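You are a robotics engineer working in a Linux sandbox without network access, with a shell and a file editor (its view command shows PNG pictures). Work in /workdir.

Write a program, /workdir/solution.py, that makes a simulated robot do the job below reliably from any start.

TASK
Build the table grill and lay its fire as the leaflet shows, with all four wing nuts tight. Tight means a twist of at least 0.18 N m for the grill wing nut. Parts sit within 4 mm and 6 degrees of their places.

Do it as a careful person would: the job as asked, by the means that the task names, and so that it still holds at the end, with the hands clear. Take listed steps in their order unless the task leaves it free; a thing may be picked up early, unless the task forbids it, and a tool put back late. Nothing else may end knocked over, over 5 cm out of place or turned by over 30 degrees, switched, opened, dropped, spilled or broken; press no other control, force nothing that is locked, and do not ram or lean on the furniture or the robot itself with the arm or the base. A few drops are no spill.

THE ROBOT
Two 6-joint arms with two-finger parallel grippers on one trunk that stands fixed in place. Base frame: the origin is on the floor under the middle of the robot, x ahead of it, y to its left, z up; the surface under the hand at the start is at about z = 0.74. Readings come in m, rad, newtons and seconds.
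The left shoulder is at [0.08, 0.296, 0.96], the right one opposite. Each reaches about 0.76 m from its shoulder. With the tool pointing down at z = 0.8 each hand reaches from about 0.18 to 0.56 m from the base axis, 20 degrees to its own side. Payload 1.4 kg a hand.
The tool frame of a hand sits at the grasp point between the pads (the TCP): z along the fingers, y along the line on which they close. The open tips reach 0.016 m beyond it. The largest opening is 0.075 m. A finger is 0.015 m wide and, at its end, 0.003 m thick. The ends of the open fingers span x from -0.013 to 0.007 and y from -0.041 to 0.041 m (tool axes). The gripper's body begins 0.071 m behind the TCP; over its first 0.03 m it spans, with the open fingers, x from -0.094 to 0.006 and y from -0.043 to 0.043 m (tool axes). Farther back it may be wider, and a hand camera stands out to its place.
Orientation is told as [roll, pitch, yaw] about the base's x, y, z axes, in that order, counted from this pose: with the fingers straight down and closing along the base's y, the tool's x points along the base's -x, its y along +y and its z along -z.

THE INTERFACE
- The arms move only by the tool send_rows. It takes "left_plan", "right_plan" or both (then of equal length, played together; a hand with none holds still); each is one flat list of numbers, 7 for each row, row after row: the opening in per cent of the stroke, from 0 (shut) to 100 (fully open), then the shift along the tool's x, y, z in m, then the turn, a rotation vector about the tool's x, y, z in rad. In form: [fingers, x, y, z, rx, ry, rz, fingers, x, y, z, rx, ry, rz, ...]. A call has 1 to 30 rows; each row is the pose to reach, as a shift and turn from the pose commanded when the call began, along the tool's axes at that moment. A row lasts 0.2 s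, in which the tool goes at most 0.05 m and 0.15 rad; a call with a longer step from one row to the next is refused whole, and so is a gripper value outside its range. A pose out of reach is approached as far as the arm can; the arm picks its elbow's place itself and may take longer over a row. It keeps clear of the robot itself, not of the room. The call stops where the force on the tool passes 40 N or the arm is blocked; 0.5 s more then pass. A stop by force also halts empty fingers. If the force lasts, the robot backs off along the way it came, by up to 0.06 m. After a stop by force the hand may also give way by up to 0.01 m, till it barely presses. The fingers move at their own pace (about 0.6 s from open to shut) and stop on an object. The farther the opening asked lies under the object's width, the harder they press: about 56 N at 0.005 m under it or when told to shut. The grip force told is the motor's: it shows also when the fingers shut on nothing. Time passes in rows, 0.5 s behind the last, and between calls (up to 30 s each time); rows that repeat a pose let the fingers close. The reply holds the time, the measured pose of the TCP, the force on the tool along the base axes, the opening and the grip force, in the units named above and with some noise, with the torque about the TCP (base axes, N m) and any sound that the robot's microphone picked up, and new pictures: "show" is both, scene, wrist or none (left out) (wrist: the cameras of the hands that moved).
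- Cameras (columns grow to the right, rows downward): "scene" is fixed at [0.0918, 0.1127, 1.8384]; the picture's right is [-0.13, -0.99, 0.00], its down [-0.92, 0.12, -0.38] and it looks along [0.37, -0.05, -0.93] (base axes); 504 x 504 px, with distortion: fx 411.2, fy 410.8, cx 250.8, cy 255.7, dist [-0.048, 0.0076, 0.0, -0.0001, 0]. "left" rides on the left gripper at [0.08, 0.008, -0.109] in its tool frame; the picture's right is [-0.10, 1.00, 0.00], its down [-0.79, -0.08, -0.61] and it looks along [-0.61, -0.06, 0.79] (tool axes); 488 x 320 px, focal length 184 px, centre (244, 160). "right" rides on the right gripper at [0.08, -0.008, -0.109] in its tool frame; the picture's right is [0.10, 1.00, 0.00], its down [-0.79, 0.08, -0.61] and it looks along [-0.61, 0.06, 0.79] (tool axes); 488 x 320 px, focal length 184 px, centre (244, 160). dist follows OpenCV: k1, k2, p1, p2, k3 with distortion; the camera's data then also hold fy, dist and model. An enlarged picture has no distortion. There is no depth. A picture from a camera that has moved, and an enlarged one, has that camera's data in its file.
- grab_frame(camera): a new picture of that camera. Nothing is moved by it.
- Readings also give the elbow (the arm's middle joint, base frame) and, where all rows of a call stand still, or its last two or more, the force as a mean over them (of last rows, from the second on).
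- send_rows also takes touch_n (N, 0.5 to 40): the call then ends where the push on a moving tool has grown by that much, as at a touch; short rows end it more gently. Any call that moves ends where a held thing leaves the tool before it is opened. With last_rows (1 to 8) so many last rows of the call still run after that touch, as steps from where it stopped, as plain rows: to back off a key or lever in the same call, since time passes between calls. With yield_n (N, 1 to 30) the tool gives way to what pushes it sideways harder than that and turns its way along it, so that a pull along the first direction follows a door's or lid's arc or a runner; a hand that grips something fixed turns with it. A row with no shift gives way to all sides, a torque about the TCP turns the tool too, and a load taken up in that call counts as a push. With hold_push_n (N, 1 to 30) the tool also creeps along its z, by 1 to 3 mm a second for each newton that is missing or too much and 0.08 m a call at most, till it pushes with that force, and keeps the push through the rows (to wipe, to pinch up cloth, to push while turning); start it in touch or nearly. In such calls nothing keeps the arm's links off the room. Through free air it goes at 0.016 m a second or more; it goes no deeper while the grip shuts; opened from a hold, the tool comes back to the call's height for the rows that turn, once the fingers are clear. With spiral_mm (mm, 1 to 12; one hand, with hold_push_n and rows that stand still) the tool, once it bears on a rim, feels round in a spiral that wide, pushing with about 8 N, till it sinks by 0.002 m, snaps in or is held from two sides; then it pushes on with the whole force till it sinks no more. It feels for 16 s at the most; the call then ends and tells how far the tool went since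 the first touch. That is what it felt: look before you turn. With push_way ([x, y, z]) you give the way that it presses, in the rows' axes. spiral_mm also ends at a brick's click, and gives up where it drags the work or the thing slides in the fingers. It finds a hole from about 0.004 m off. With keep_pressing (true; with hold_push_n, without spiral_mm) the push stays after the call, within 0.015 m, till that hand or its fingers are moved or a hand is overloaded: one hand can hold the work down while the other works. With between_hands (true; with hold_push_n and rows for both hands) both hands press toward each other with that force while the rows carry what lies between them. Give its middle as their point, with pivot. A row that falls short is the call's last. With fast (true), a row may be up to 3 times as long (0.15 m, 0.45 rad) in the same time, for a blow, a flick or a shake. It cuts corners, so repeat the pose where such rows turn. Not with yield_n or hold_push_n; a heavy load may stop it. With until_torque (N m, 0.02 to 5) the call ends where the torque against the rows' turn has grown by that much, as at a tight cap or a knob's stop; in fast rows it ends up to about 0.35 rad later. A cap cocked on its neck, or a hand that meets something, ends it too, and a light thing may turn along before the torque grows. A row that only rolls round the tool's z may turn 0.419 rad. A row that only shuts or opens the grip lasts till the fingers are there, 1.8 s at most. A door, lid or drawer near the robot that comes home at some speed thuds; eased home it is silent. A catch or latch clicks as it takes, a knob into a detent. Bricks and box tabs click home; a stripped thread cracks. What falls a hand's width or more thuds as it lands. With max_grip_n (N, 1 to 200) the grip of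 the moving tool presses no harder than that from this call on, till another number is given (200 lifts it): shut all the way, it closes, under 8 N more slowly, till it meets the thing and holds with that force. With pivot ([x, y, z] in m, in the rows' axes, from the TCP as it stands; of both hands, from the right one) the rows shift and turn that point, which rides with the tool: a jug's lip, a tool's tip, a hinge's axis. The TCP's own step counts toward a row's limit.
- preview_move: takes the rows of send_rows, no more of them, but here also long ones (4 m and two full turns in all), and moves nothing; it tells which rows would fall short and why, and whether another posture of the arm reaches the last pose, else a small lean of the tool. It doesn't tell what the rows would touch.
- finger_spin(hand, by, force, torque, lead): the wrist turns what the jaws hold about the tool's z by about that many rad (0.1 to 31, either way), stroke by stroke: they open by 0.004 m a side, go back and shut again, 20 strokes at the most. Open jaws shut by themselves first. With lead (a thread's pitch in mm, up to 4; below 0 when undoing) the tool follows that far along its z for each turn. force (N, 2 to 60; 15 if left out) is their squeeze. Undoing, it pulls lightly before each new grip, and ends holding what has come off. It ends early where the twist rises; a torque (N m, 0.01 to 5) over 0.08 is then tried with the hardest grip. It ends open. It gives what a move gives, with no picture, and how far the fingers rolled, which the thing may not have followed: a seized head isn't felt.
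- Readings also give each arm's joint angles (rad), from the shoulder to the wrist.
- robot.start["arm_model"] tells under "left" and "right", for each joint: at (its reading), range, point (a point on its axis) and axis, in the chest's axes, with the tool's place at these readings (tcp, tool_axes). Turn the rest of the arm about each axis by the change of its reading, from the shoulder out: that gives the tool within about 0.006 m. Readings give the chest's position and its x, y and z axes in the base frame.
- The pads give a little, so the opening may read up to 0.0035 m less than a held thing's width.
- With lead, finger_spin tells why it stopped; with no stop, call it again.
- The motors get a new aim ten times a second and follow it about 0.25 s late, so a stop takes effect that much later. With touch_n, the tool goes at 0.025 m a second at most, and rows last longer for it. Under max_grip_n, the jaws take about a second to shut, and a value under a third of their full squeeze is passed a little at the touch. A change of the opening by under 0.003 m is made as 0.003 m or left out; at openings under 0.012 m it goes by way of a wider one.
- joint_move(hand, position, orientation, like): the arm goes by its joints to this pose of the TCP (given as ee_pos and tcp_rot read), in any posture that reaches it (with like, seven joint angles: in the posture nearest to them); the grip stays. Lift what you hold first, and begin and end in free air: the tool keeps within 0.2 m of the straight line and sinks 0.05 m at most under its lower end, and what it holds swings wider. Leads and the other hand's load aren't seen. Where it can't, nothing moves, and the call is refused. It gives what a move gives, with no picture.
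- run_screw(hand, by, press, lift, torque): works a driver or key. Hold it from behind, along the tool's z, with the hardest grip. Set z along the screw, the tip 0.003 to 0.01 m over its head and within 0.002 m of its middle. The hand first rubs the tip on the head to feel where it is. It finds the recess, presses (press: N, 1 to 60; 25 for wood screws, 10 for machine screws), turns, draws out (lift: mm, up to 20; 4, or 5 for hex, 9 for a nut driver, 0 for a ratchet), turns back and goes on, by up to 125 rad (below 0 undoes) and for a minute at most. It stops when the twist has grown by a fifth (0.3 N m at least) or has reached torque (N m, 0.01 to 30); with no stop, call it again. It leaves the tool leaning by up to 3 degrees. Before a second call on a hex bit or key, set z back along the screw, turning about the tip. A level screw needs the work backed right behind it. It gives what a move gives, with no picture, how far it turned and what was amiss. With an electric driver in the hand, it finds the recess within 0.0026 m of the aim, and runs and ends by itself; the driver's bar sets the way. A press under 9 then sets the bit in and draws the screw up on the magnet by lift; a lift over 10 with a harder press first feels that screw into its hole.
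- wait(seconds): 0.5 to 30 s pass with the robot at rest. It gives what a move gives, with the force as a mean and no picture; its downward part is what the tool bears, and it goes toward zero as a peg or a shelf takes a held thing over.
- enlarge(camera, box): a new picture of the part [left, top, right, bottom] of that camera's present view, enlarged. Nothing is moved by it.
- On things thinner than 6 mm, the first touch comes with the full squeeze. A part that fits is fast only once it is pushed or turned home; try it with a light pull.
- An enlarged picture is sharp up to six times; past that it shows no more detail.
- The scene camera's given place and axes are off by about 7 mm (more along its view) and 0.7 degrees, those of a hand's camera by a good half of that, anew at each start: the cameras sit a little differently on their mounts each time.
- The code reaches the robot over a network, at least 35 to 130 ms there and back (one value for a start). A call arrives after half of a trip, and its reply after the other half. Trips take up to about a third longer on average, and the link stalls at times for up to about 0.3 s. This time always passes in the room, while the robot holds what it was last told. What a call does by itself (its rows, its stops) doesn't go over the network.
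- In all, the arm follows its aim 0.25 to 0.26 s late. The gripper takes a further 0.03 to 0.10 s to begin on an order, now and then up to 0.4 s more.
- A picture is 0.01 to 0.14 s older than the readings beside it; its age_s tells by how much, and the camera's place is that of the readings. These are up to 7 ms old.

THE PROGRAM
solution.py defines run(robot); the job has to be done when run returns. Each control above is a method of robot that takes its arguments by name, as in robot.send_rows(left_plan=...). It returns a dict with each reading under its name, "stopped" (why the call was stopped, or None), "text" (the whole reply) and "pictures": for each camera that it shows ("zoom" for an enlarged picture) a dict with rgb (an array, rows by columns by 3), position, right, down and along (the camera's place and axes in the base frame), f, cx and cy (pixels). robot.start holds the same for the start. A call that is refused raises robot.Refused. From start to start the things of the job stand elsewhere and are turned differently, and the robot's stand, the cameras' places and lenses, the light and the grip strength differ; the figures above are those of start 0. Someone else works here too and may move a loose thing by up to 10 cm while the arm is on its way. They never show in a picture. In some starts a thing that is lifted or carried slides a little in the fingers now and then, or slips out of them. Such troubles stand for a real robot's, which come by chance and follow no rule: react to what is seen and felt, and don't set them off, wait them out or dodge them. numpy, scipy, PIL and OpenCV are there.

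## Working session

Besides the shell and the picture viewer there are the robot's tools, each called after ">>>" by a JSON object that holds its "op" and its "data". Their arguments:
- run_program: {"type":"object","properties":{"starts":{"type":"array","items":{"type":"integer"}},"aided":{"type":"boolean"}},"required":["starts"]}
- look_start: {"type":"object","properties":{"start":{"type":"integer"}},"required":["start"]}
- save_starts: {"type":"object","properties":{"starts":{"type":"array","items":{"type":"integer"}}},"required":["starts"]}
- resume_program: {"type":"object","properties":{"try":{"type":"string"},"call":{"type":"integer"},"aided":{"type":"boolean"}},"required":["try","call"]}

Start 0 reads:
time: 0.0
left_ee_pos: [0.3134, 0.2454, 1.0079]
left_tcp_rot: [-0.004, -0.023, -0.002]
left_contact_force: [0.8, 0.2, 0.7]
left_ft_torque: [-0.01, 0.01, 0.0]
left_grip_width: 0.0751
left_grip_force: 0.1
left_joint angles: [0.182, 0.098, 0.0, 1.607, 1.412, 1.573, 0.182]
left_elbow: [0.1051, 0.2919, 1.223]
right_ee_pos: [0.2724, -0.0332, 0.9568]
right_tcp_rot: [0.0, -0.014, 0.005]
right_contact_force: [0.8, 0.3, -0.3]
right_ft_torque: [0.04, 0.01, 0.02]
right_grip_width: 0.0751
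right_grip_force: 0.1
right_joint angles: [0.81, 0.372, 0.0, 1.471, 1.288, 1.58, 0.805]
right_elbow: [0.14, -0.2159, 1.2059]
chest position: [0.0002, 0.0, 0.9602]
chest axes: [[1.0, -0.0004, 0.0], [0.0004, 1.0, 0.0], [0.0, 0.0, 1.0]]
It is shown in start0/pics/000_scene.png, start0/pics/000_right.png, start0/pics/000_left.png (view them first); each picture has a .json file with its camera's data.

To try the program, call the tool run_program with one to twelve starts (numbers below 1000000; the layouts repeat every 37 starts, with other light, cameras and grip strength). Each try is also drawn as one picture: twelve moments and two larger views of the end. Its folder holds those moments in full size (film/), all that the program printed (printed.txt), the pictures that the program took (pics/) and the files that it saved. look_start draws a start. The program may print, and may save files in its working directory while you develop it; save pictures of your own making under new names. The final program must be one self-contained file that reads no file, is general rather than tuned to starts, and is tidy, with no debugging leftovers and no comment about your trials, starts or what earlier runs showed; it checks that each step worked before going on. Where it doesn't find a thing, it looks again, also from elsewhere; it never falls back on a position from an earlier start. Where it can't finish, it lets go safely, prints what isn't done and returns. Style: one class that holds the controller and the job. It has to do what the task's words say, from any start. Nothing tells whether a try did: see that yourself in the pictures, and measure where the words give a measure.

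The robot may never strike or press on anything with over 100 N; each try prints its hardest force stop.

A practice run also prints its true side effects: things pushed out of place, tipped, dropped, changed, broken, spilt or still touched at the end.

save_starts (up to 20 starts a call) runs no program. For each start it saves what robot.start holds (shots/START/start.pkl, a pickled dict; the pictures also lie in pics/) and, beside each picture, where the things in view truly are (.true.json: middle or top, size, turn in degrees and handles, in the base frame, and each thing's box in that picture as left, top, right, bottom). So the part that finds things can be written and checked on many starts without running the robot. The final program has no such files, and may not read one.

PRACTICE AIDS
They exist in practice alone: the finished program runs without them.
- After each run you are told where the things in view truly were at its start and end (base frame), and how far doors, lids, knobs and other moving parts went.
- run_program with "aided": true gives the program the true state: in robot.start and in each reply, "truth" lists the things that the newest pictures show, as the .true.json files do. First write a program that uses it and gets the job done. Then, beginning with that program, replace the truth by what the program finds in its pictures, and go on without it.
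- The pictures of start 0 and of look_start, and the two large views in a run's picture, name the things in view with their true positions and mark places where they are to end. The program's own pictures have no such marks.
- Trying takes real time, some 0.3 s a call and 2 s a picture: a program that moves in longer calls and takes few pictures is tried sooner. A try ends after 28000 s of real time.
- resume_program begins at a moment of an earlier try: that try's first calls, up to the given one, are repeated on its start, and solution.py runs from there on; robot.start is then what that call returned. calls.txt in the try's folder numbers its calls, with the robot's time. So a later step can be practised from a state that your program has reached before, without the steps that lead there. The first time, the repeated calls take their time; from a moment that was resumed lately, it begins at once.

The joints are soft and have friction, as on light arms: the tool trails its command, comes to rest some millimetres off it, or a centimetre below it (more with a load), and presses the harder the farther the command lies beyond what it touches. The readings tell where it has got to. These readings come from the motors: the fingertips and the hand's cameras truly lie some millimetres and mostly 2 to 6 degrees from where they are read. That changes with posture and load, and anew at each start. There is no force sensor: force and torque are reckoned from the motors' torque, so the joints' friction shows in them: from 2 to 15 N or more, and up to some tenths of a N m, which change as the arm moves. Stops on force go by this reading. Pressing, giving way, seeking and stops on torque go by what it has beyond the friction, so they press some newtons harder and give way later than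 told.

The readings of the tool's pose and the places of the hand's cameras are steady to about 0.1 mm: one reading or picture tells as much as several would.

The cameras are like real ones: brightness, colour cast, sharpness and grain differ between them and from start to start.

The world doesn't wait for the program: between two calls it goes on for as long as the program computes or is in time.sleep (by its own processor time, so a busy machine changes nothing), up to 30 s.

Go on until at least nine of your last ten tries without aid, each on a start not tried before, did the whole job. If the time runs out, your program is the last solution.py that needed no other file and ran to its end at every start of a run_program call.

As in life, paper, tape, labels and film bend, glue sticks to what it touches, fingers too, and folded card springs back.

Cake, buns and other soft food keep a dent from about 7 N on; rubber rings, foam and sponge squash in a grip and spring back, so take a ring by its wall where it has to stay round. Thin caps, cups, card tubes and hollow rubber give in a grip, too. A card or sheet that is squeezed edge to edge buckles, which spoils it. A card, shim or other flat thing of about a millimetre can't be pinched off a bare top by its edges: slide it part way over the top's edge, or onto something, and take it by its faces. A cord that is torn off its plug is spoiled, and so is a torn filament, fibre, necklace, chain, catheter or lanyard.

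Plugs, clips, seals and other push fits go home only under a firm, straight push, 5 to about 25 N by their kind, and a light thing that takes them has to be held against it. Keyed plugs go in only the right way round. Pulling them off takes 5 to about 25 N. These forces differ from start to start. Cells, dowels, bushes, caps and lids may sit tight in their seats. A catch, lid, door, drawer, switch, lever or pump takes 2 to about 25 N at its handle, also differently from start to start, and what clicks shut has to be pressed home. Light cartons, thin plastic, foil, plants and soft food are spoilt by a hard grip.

```bash
cd /workdir; ls -laR . | head -50; cat start0/pics/*.json; nproc; free -g; python3 -c "import cv2,scipy,numpy;print(cv2.__version__,scipy.__version__,numpy.__version__)"
```

```text
.:
total 16
drwxr-xr-x  4 agent agent 4096 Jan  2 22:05 .
drwxr-xr-x 22 root  root  4096 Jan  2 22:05 ..
drwxr-xr-x  2 agent agent 4096 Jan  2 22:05 pics
drwxr-xr-x  3 agent agent 4096 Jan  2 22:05 start0

./pics:
total 8
drwxr-xr-x 2 agent agent 4096 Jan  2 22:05 .
drwxr-xr-x 4 agent agent 4096 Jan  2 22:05 ..

./start0:
total 12
drwxr-xr-x 3 agent agent 4096 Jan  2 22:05 .
drwxr-xr-x 4 agent agent 4096 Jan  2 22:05 ..
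drwxr-xr-x 2 agent agent 4096 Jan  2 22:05 pics

./start0/pics:
total 1004
drwxr-xr-x 2 agent agent   4096 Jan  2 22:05 .
drwxr-xr-x 3 agent agent   4096 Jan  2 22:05 ..
-rw-r--r-- 1 agent agent    199 Jan  1  1970 000_left.json
-rw-r--r-- 1 agent agent 300446 Jan  1  1970 000_left.png
-rw-r--r-- 1 agent agent    200 Jan  1  1970 000_right.json
-rw-r--r-- 1 agent agent 279400 Jan  1  1970 000_right.png
-rw-r--r-- 1 agent agent    273 Jan  1  1970 000_scene.json
-rw-r--r-- 1 agent agent 419009 Jan  1  1970 000_scene.png
{"position": [0.2311, 0.2538, 1.114], "right": [0.0984, 0.9952, -0.0003], "down": [0.7729, -0.0762, 0.6299], "along": [0.6268, -0.0622, -0.7767], "f": 183.6, "cx": 244.0, "cy": 160.0, "age_s": 0.033}{"position": [0.1908, -0.0419, 1.0662], "right": [-0.1032, 0.9946, -0.0006], "down": [0.7789, 0.0811, 0.6219], "along": [0.6186, 0.0637, -0.7831], "f": 183.6, "cx": 244.0, "cy": 160.0, "age_s": 0.015}{"position": [0.0918, 0.1127, 1.8384], "right": [-0.1302, -0.9915, 0.0], "down": [-0.9191, 0.1207, -0.3752], "along": [0.372, -0.0489, -0.9269], "f": 411.2, "cx": 250.8, "cy": 255.7, "fy": 410.8, "dist": [-0.048, 0.0076, 0.0, -0.0001, 0], "model": "radial", "age_s": 0.019}2
               total        used        free      shared  buff/cache   available
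Mem:               3           0           3           0           0           3
Swap:              0           0           0
4.12.0 1.16.1 2.3.5
```

View /workdir/start0/pics/000_scene.png

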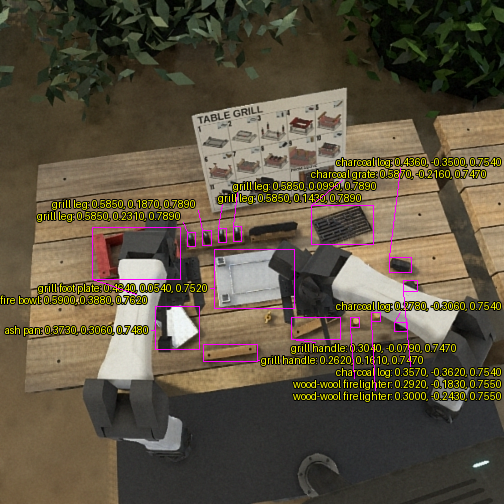

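View /workdir/start0/pics/000_right.png

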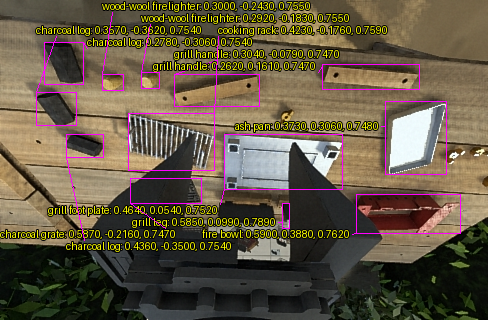

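View /workdir/start0/pics/000_left.png

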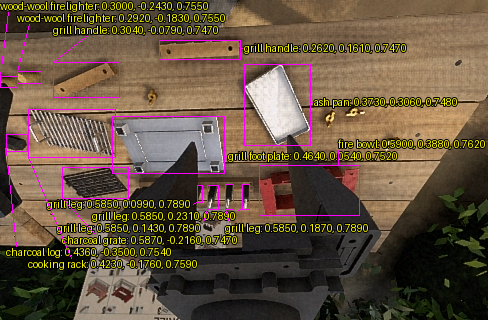

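```bash
cd /workdir; cat > solution.py <<'E'
import numpy as np, cv2
def run(robot):
    print({k:v for k,v in robot.start.items() if k not in('pictures',)})
    for b in [(185,80,355,210),(190,105,275,165),(265,85,350,145),(195,145,280,205),(270,130,355,190),(170,210,310,320),(300,190,430,350),(85,210,210,360)]:
        r=robot.enlarge(camera='scene',box=list(b))
        print(r['text']); print({k:(v.shape if k=='rgb' else v) for k,v in r['pictures']['zoom'].items()})
E
```

```text
(no output)
```

>>> {"op": "run_program", "data": {"starts": [0], "aided": true}}

```text
start 0: the program ran to its end; ended at 0 s after 8 calls; force stops 0; side effects: none; picture: runs/001_start0/film.png
truly, at the start (base frame, m): grill foot plate middle [0.464, 0.054, 0.752], turned 90.0 degrees; ash pan middle [0.373, 0.306, 0.748], turned -151.0 degrees; grill leg middle [0.585, 0.231, 0.789], turned -90.0 degrees; grill leg middle [0.585, 0.187, 0.789], turned -90.0 degrees; grill leg middle [0.585, 0.143, 0.789], turned -90.0 degrees; grill leg middle [0.585, 0.099, 0.789], turned -90.0 degrees; fire bowl middle [0.59, 0.388, 0.762], turned 98.0 degrees; grill handle middle [0.304, -0.079, 0.747], turned 16.0 degrees; grill handle middle [0.262, 0.161, 0.747], turned 0.0 degrees; charcoal grate middle [0.587, -0.216, 0.747], turned -79.0 degrees; charcoal log middle [0.278, -0.306, 0.754], turned -96.0 degrees; charcoal log middle [0.357, -0.362, 0.754], turned 96.0 degrees; charcoal log middle [0.436, -0.35, 0.754], turned 157.0 degrees; wood-wool firelighter middle [0.292, -0.183, 0.755], turned 140.0 degrees; wood-wool firelighter middle [0.3, -0.243, 0.755], turned -170.0 degrees; cooking rack middle [0.423, -0.176, 0.759], turned -103.0 degrees
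truly, at the end (base frame, m): grill foot plate middle [0.464, 0.054, 0.752], turned 90.0 degrees; ash pan middle [0.373, 0.306, 0.748], turned -151.0 degrees; grill leg middle [0.585, 0.231, 0.789], turned -90.0 degrees; grill leg middle [0.585, 0.187, 0.789], turned -90.0 degrees; grill leg middle [0.585, 0.143, 0.789], turned -90.0 degrees; grill leg middle [0.585, 0.099, 0.789], turned -90.0 degrees; fire bowl middle [0.59, 0.388, 0.762], turned 98.0 degrees; grill handle middle [0.304, -0.079, 0.747], turned 16.0 degrees; grill handle middle [0.262, 0.161, 0.747], turned 0.0 degrees; charcoal grate middle [0.587, -0.216, 0.747], turned -79.0 degrees; charcoal log middle [0.278, -0.306, 0.754], turned -96.0 degrees; charcoal log middle [0.357, -0.362, 0.754], turned 96.0 degrees; charcoal log middle [0.436, -0.35, 0.754], turned 157.0 degrees; wood-wool firelighter middle [0.292, -0.183, 0.755], turned 140.0 degrees; wood-wool firelighter middle [0.3, -0.243, 0.755], turned -170.0 degrees; cooking rack middle [0.423, -0.176, 0.759], turned -103.0 degrees
-0.0055, -0.0132], [-0.0055, 1.0, 0.0003], [0.0132, 0.0003, -0.9999]]}}}
2.93 times; it has an f, cx and cy of its own
{'position': array([0.0918, 0.1127, 1.8384]), 'right': array([-0.1302, -0.9915,  0.    ]), 'down': array([-0.9191,  0.1207, -0.3752]), 'along': array([ 0.372 , -0.0489, -0.9269]), 'f': 1205.9, 'cx': 194.6, 'cy': 580.0, 'age_s': 0.046, 'rgb': (504, 504, 3)}
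5.89 times; it has an f, cx and cy of its own
{'position': array([0.0918, 0.1127, 1.8384]), 'right': array([-0.1302, -0.9915,  0.    ]), 'down': array([-0.9191,  0.1207, -0.3752]), 'along': array([ 0.372 , -0.0489, -0.9269]), 'f': 2420.1, 'cx': 360.6, 'cy': 966.9, 'age_s': 0.029, 'rgb': (504, 504, 3)}
5.86 times; it has an f, cx and cy of its own
{'position': array([0.0918, 0.1127, 1.8384]), 'right': array([-0.1302, -0.9915,  0.    ]), 'down': array([-0.9191,  0.1207, -0.3752]), 'along': array([ 0.372 , -0.0489, -0.9269]), 'f': 2408.3, 'cx': -83.7, 'cy': 1083.7, 'age_s': 0.045, 'rgb': (504, 504, 3)}
5.91 times; it has an f, cx and cy of its own
{'position': array([0.0918, 0.1127, 1.8384]), 'right': array([-0.1302, -0.9915,  0.    ]), 'down': array([-0.9191,  0.1207, -0.3752]), 'along': array([ 0.372 , -0.0489, -0.9269]), 'f': 2429.6, 'cx': 330.8, 'cy': 730.9, 'age_s': 0.029, 'rgb': (504, 504, 3)}
5.87 times; it has an f, cx and cy of its own
{'position': array([0.0918, 0.1127, 1.8384]), 'right': array([-0.1302, -0.9915,  0.    ]), 'down': array([-0.9191,  0.1207, -0.3752]), 'along': array([ 0.372 , -0.0489, -0.9269]), 'f': 2415.4, 'cx': -113.0, 'cy': 817.5, 'age_s': 0.045, 'rgb': (504, 504, 3)}
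3.59 times; it has an f, cx and cy of its own
{'position': array([0.0918, 0.1127, 1.8384]), 'right': array([-0.1302, -0.9915,  0.    ]), 'down': array([-0.9191,  0.1207, -0.3752]), 'along': array([ 0.372 , -0.0489, -0.9269]), 'f': 1476.4, 'cx': 290.8, 'cy': 218.3, 'age_s': 0.028, 'rgb': (504, 504, 3)}
3.11 times; it has an f, cx and cy of its own
{'position': array([0.0918, 0.1127, 1.8384]), 'right': array([-0.1302, -0.9915,  0.    ]), 'down': array([-0.9191,  0.1207, -0.3752]), 'along': array([ 0.372 , -0.0489, -0.9269]), 'f': 1280.3, 'cx': -107.1, 'cy': 206.7, 'age_s': 0.045, 'rgb': (504, 504, 3)}
3.32 times; it has an f, cx and cy of its own
{'position': array([0.0918, 0.1127, 1.8384]), 'right': array([-0.1302, -0.9915,  0.    ]), 'down': array([-0.9191,  0.1207, -0.3752]), 'along': array([ 0.372 , -0.0489, -0.9269]), 'f': 1366.9, 'cx': 598.2, 'cy': 153.1, 'age_s': 0.018, 'rgb': (504, 504, 3)}
```

>>> {"op": "save_starts", "data": {"starts": [0,1,2,3,4,5,6,7,8,9,10,11]}}

```text
shots/0: start.pkl, pics/000_scene.true.json, pics/000_right.true.json, pics/000_left.true.json
shots/1: start.pkl, pics/000_scene.true.json, pics/000_right.true.json, pics/000_left.true.json
shots/2: start.pkl, pics/000_scene.true.json, pics/000_right.true.json, pics/000_left.true.json
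shots/3: start.pkl, pics/000_scene.true.json, pics/000_right.true.json, pics/000_left.true.json
shots/4: start.pkl, pics/000_scene.true.json, pics/000_right.true.json, pics/000_left.true.json
shots/5: start.pkl, pics/000_scene.true.json, pics/000_right.true.json, pics/000_left.true.json
shots/6: start.pkl, pics/000_scene.true.json, pics/000_right.true.json, pics/000_left.true.json
shots/7: start.pkl, pics/000_scene.true.json, pics/000_right.true.json, pics/000_left.true.json
shots/8: start.pkl, pics/000_scene.true.json, pics/000_right.true.json, pics/000_left.true.json
shots/9: start.pkl, pics/000_scene.true.json, pics/000_right.true.json, pics/000_left.true.json
shots/10: start.pkl, pics/000_scene.true.json, pics/000_right.true.json, pics/000_left.true.json
shots/11: start.pkl, pics/000_scene.true.json, pics/000_right.true.json, pics/000_left.true.json
```

```bash
cd /workdir; ls -R runs/001_start0 | head -60; cat runs/001_start0/printed.txt | head -c 7000; cat shots/0/pics/000_scene.true.json
```

```text
runs/001_start0:
calls.txt
film
film.png
pics
printed.txt
solution.py

runs/001_start0/film:
00_0s.png
01_0s.png
02_0s.png
03_0s.png
04_0s.png
05_0s.png
06_0s.png
07_0s.png
08_0s.png
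09_0s.png
10_0s.png
11_0s.png

runs/001_start0/pics:
000_left.json
000_left.png
000_right.json
000_right.png
000_scene.json
000_scene.png
001_zoom.json
001_zoom.png
002_zoom.json
002_zoom.png
003_zoom.json
003_zoom.png
004_zoom.json
004_zoom.png
005_zoom.json
005_zoom.png
006_zoom.json
006_zoom.png
007_zoom.json
007_zoom.png
008_zoom.json
008_zoom.png
{'stopped': None, 'text': 'time: 0.0\nleft_ee_pos: [0.3134, 0.2454, 1.0079]\nleft_tcp_rot: [-0.004, -0.023, -0.002]\nleft_contact_force: [0.8, 0.2, 0.7]\nleft_ft_torque: [-0.01, 0.01, 0.0]\nleft_grip_width: 0.0751\nleft_grip_force: 0.1\nleft_joint angles: [0.182, 0.098, 0.0, 1.607, 1.412, 1.573, 0.182]\nleft_elbow: [0.1051, 0.2919, 1.223]\nright_ee_pos: [0.2724, -0.0332, 0.9568]\nright_tcp_rot: [0.0, -0.014, 0.005]\nright_contact_force: [0.8, 0.3, -0.3]\nright_ft_torque: [0.04, 0.01, 0.02]\nright_grip_width: 0.0751\nright_grip_force: 0.1\nright_joint angles: [0.81, 0.372, 0.0, 1.471, 1.288, 1.58, 0.805]\nright_elbow: [0.14, -0.2159, 1.2059]\nchest position: [0.0002, 0.0, 0.9602]\nchest axes: [[1.0, -0.0004, 0.0], [0.0004, 1.0, 0.0], [0.0, 0.0, 1.0]]', 'time': 0.0, 'left_ee_pos': [0.3134, 0.2454, 1.0079], 'left_tcp_rot': [-0.004, -0.023, -0.002], 'left_contact_force': [0.8, 0.2, 0.7], 'left_ft_torque': [-0.01, 0.01, 0.0], 'left_grip_width': 0.0751, 'left_grip_force': 0.1, 'left_joint angles': [0.182, 0.098, 0.0, 1.607, 1.412, 1.573, 0.182], 'left_elbow': [0.1051, 0.2919, 1.223], 'right_ee_pos': [0.2724, -0.0332, 0.9568], 'right_tcp_rot': [0.0, -0.014, 0.005], 'right_contact_force': [0.8, 0.3, -0.3], 'right_ft_torque': [0.04, 0.01, 0.02], 'right_grip_width': 0.0751, 'right_grip_force': 0.1, 'right_joint angles': [0.81, 0.372, 0.0, 1.471, 1.288, 1.58, 0.805], 'right_elbow': [0.14, -0.2159, 1.2059], 'chest position': [0.0002, 0.0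, 0.9602], 'chest axes': [[1.0, -0.0004, 0.0], [0.0004, 1.0, 0.0], [0.0, 0.0, 1.0]], 'truth': [{'name': 'grill foot plate', 'centre': [0.464, 0.054, 0.752], 'size': [0.24, 0.15, 0.024], 'yaw': 90.0, 'tilt': 0, 'foot_top_z': [0.74, 0.764]}, {'name': 'ash pan', 'centre': [0.373, 0.306, 0.748], 'size': [0.15, 0.08, 0.016], 'yaw': -151.0, 'tilt': 0, 'foot_top_z': [0.74, 0.756]}, {'name': 'grill leg', 'centre': [0.585, 0.231, 0.789], 'size': [0.016, 0.016, 0.09], 'yaw': -90.0, 'tilt': 0, 'foot_top_z': [0.744, 0.834]}, {'name': 'grill leg', 'centre': [0.585, 0.187, 0.789], 'size': [0.016, 0.016, 0.09], 'yaw': -90.0, 'tilt': 0, 'foot_top_z': [0.744, 0.834]}, {'name': 'grill leg', 'centre': [0.585, 0.143, 0.789], 'size': [0.016, 0.016, 0.09], 'yaw': -90.0, 'tilt': 0, 'foot_top_z': [0.744, 0.834]}, {'name': 'grill leg', 'centre': [0.585, 0.099, 0.789], 'size': [0.016, 0.016, 0.09], 'yaw': -90.0, 'tilt': 0, 'foot_top_z': [0.744, 0.834]}, {'name': 'fire bowl', 'centre': [0.59, 0.388, 0.762], 'size': [0.23, 0.136, 0.045], 'yaw': 98.0, 'tilt': 0, 'foot_top_z': [0.74, 0.785]}, {'name': 'grill handle', 'centre': [0.304, -0.079, 0.747], 'size': [0.022, 0.14, 0.014], 'yaw': 16.0, 'tilt': 0, 'foot_top_z': [0.74, 0.754]}, {'name': 'grill handle', 'centre': [0.262, 0.161, 0.747], 'size': [0.022, 0.14, 0.014], 'yaw': 0.0, 'tilt': 0, 'foot_top_z': [0.74, 0.754]}, {'name': 'charcoal grate', 'centre': [0.587, -0.216, 0.747], 'size': [0.16, 0.091, 0.015], 'yaw': -79.0, 'tilt': 0, 'foot_top_z': [0.74, 0.755]}, {'name': 'charcoal log', 'centre': [0.278, -0.306, 0.754], 'size': [0.032, 0.05, 0.028], 'yaw': -96.0, 'tilt': 0, 'foot_top_z': [0.74, 0.768]}, {'name': 'charcoal log', 'centre': [0.357, -0.362, 0.754], 'size': [0.032, 0.05, 0.028], 'yaw': 96.0, 'tilt': 0, 'foot_top_z': [0.74, 0.768]}, {'name':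 'charcoal log', 'centre': [0.436, -0.35, 0.754], 'size': [0.032, 0.05, 0.028], 'yaw': 157.0, 'tilt': 0, 'foot_top_z': [0.74, 0.768]}, {'name': 'wood-wool firelighter', 'centre': [0.292, -0.183, 0.755], 'size': [0.018, 0.018, 0.03], 'yaw': 140.0, 'tilt': 0, 'foot_top_z': [0.74, 0.77]}, {'name': 'wood-wool firelighter', 'centre': [0.3, -0.243, 0.755], 'size': [0.018, 0.018, 0.03], 'yaw': -170.0, 'tilt': 0, 'foot_top_z': [0.74, 0.77]}, {'name': 'cooking rack', 'centre': [0.423, -0.176, 0.759], 'size': [0.16, 0.099, 0.037], 'yaw': -103.0, 'tilt': 0, 'foot_top_z': [0.74, 0.777]}], 'arm_model': {'left': {'at': [0.18239, 0.09826, 0.0, 1.60727, 1.41284, 1.57202, 0.18099], 'range': [[-2.58309, 3.01942], [-1.53589, 2.05949], [0.0, 0.0], [0.03491, 3.05433], [-1.53589, 1.53589], [0.03491, 3.10669], [-2.05949, 2.05949]], 'point': [[0.06, 0.3, -0.0409], [0.0797, 0.2963, 0.0], [0.0797, 0.2963, 0.0], [0.1051, 0.2917, 0.2627], [0.3518, 0.2462, 0.2893], [0.3923, 0.2387, 0.2162], [0.3543, 0.2458, 0.18]], 'axis': [[0.0, 0.0, -1.0], [0.1813, 0.9834, 0.0], [0.0, 0.0, 0.0], [0.1813, 0.9834, 0.0], [0.1813, 0.9834, 0.0], [0.9832, -0.1813, 0.0233], [-0.0232, 0.003, 0.9997]], 'slides': [False, False, False, False, False, False, False], 'tcp': [0.3134, 0.2455, 0.048], 'tool_axes': [[-0.9997, 0.0013, -0.0232], [0.0014, 1.0, -0.0029], [0.0232, -0.003, -0.9997]]}, 'right': {'at': [0.81018, 0.37228, 0.0, 1.47131, 1.28858, 1.58005, 0.8046], 'range': [[-2.58309, 3.01942], [-1.53589, 2.05949], [0.0, 0.0], [0.03491, 3.05433], [-1.53589, 1.53589], [0.03491, 3.10669], [-2.05949, 2.05949]], 'point': [[0.06, -0.3, -0.0409], [0.0738, -0.2855, 0.0], [0.0738, -0.2855, 0.0], [0.14, -0.2159, 0.2459], [0.3138, -0.0333, 0.2377], [0.3415, -0.0042, 0.1641], [0.3147, -0.0328, 0.1284]], 'axis': [[0.0, 0.0, 1.0], [-0.7244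, 0.6894, 0.0], [0.0, 0.0, 0.0], [-0.7244, 0.6894, 0.0], [-0.7244, 0.6894, 0.0], [-0.6893, -0.7244, -0.0093], [0.0132, 0.0003, -0.9999]], 'slides': [False, False, False, False, False, False, False], 'tcp': [0.2725, -0.033, -0.0032], 'tool_axes': [[-0.9999, -0.0055, -0.0132], [-0.0055, 1.0, 0.0003], [0.0132, 0.0003, -0.9999]]}}}
2.93 times; it has an f, cx and cy of its own
{'position': array([0.0918, 0.1127, 1.8384]), 'right': array([-0.1302, -0.9915,  0.    ]), 'down': array([-0.9191,  0.1207, -0.3752]), 'along': array([ 0.372 , -0.0489, -0.9269]), 'f': 1205.9, 'cx': 194.6, 'cy': 580.0, 'age_s': 0.046, 'rgb': (504, 504, 3)}
5.89 times; it has an f, cx and cy of its own
{'position': array([0.0918, 0.1127, 1.8384]), 'right': array([-0.1302, -0.9915,  0.    ]), 'down': array([-0.9191,  0.1207, -0.3752]), 'along': array([ 0.372 , -0.0489, -0.9269]), 'f': 2420.1, 'cx': 360.6, 'cy': 966.9, 'age_s': 0.029, 'rgb': (504, 504, 3)}
5.86 times; it has an f, cx and cy of its own
{'position': array([0.0918, 0.1127, 1.8384]), 'right': array([-0.1302, -0.9915,  0.    ]), 'down': array([-0.9191,  0.1207, -0.3752]), 'along': array([ 0.372 , -0.0489, -0.9269]), 'f': 2408.3, 'cx': -83.7, 'cy': 1083.7, 'age_s': 0.045, 'rgb': (504, 504, 3)}
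5.91 times; it has an f, cx and cy of its own
{'position': array([0.0918, 0.1127, 1.8384]), 'right': array([-0.1302, -0.9915,  0.    ]), 'down': array([-0.9191,  0.1207, -0.3752]), 'along': array([ 0.372 , -0.0489, -0.9269]), 'f': 2429.6, 'cx': 330.8, 'cy': 730.9, 'age_s': 0.029, 'rgb': (504, 504, 3)}
5.87 times; it has an f, cx and cy of its own
{'position': array([0.0918, 0.1127, 1.8384]), 'right': array([-0.1302, -0.9915,  0.    ]), 'down': array([-0.9191,  0.1207, -0.3752]), 'along': array([ 0.372 , -0.0489, -0.9269]), 'f': 2415.4, 'cx': -113.0, 'cy': 817.5, 'age_s': 0.045, 'rgb': (504, 504, 3)}
3.59 times; it has an f, cx and cy of its own
{'position': array([0.0918, 0.1127, 1.8384]), 'righ{"time_s": 0.0, "things": [{"name": "grill foot plate", "centre": [0.464, 0.054, 0.752], "size": [0.24, 0.15, 0.024], "yaw": 90.0, "tilt": 0, "foot_top_z": [0.74, 0.764], "box": [214, 249, 294, 308]}, {"name": "ash pan", "centre": [0.373, 0.306, 0.748], "size": [0.15, 0.08, 0.016], "yaw": -151.0, "tilt": 0, "foot_top_z": [0.74, 0.756], "box": [155, 306, 199, 349]}, {"name": "grill leg", "centre": [0.585, 0.231, 0.789], "size": [0.016, 0.016, 0.09], "yaw": -90.0, "tilt": 0, "foot_top_z": [0.744, 0.834], "box": [187, 232, 195, 246]}, {"name": "grill leg", "centre": [0.585, 0.187, 0.789], "size": [0.016, 0.016, 0.09], "yaw": -90.0, "tilt": 0, "foot_top_z": [0.744, 0.834], "box": [202, 230, 211, 245]}, {"name": "grill leg", "centre": [0.585, 0.143, 0.789], "size": [0.016, 0.016, 0.09], "yaw": -90.0, "tilt": 0, "foot_top_z": [0.744, 0.834], "box": [218, 228, 226, 242]}, {"name": "grill leg", "centre": [0.585, 0.099, 0.789], "size": [0.016, 0.016, 0.09], "yaw": -90.0, "tilt": 0, "foot_top_z": [0.744, 0.834], "box": [233, 226, 241, 241]}, {"name": "fire bowl", "centre": [0.59, 0.388, 0.762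], "size": [0.23, 0.136, 0.045], "yaw": 98.0, "tilt": 0, "foot_top_z": [0.74, 0.785], "box": [92, 227, 180, 279]}, {"name": "grill handle", "centre": [0.304, -0.079, 0.747], "size": [0.022, 0.14, 0.014], "yaw": 16.0, "tilt": 0, "foot_top_z": [0.74, 0.754], "box": [291, 317, 340, 339]}, {"name": "grill handle", "centre": [0.262, 0.161, 0.747], "size": [0.022, 0.14, 0.014], "yaw": 0.0, "tilt": 0, "foot_top_z": [0.74, 0.754], "box": [203, 344, 257, 361]}, {"name": "charcoal grate", "centre": [0.587, -0.216, 0.747], "size": [0.16, 0.091, 0.015], "yaw": -79.0, "tilt": 0, "foot_top_z": [0.74, 0.755], "box": [311, 205, 373, 244]}, {"name": "charcoal log", "centre": [0.278, -0.306, 0.754], "size": [0.032, 0.05, 0.028], "yaw": -96.0, "tilt": 0, "foot_top_z": [0.74, 0.768], "box": [394, 322, 407, 331]}, {"name": "charcoal log", "centre": [0.357, -0.362, 0.754], "size": [0.032, 0.05, 0.028], "yaw": 96.0, "tilt": 0, "foot_top_z": [0.74, 0.768], "box": [403, 280, 417, 291]}, {"name": "charcoal log", "centre": [0.436, -0.35, 0.754], "size": [0.032, 0.05, 0.028], "yaw": 157.0, "tilt": 0, "foot_top_z": [0.74, 0.768], "box": [389, 257, 411, 272]}, {"name": "wood-wool firelighter", "centre": [0.292, -0.183, 0.755], "size": [0.018, 0.018, 0.03], "yaw": 140.0, "tilt": 0, "foot_top_z": [0.74, 0.77], "box": [350, 317, 359, 327]}, {"name": "wood-wool firelighter", "centre": [0.3, -0.243, 0.755], "size": [0.018, 0.018, 0.03], "yaw": -170.0, "tilt": 0, "foot_top_z": [0.74, 0.77], "box": [371, 312, 380, 321]}, {"name": "cooking rack", "centre": [0.423, -0.176, 0.759], "size": [0.16, 0.099, 0.037], "yaw": -103.0, "tilt": 0, "foot_top_z": [0.74, 0.777]}]}
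```

View /workdir/runs/001_start0/pics/001_zoom.png

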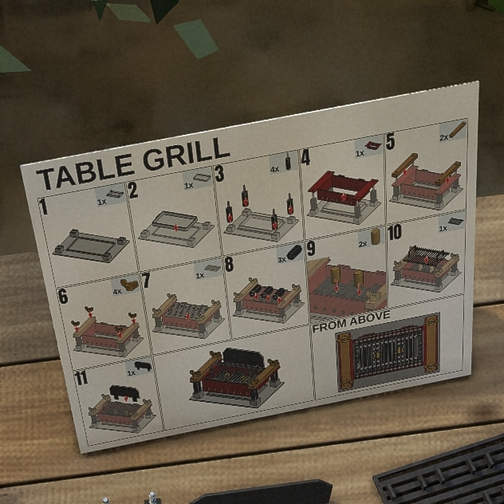

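```bash
cd /workdir; mkdir -p v; cat > mont.py <<'E'
import sys, cv2, numpy as np
# usage: mont.py out cols scale files...
out, cols, sc = sys.argv[1], int(sys.argv[2]), float(sys.argv[3])
ims=[cv2.imread(f) for f in sys.argv[4:]]
names=sys.argv[4:]
ims=[cv2.resize(i,None,fx=sc,fy=sc,interpolation=cv2.INTER_CUBIC if sc>1 else cv2.INTER_AREA) for i in ims]
h=max(i.shape[0] for i in ims); w=max(i.shape[1] for i in ims)
rows=(len(ims)+cols-1)//cols
M=np.zeros((rows*h,cols*w,3),np.uint8)
for k,i in enumerate(ims):
    r,c=divmod(k,cols); M[r*h:r*h+i.shape[0],c*w:c*w+i.shape[1]]=i
    cv2.putText(M,names[k].split('/')[-1][:-4],(c*w+3,r*h+12),0,0.4,(0,255,255),1)
cv2.imwrite(out,M)
E
python3 mont.py v/a.png 2 1.6 runs/001_start0/pics/00[2-5]_zoom.png; python3 mont.py v/b.png 3 1.2 runs/001_start0/pics/00[6-8]_zoom.png
```

```text
(no output)
```

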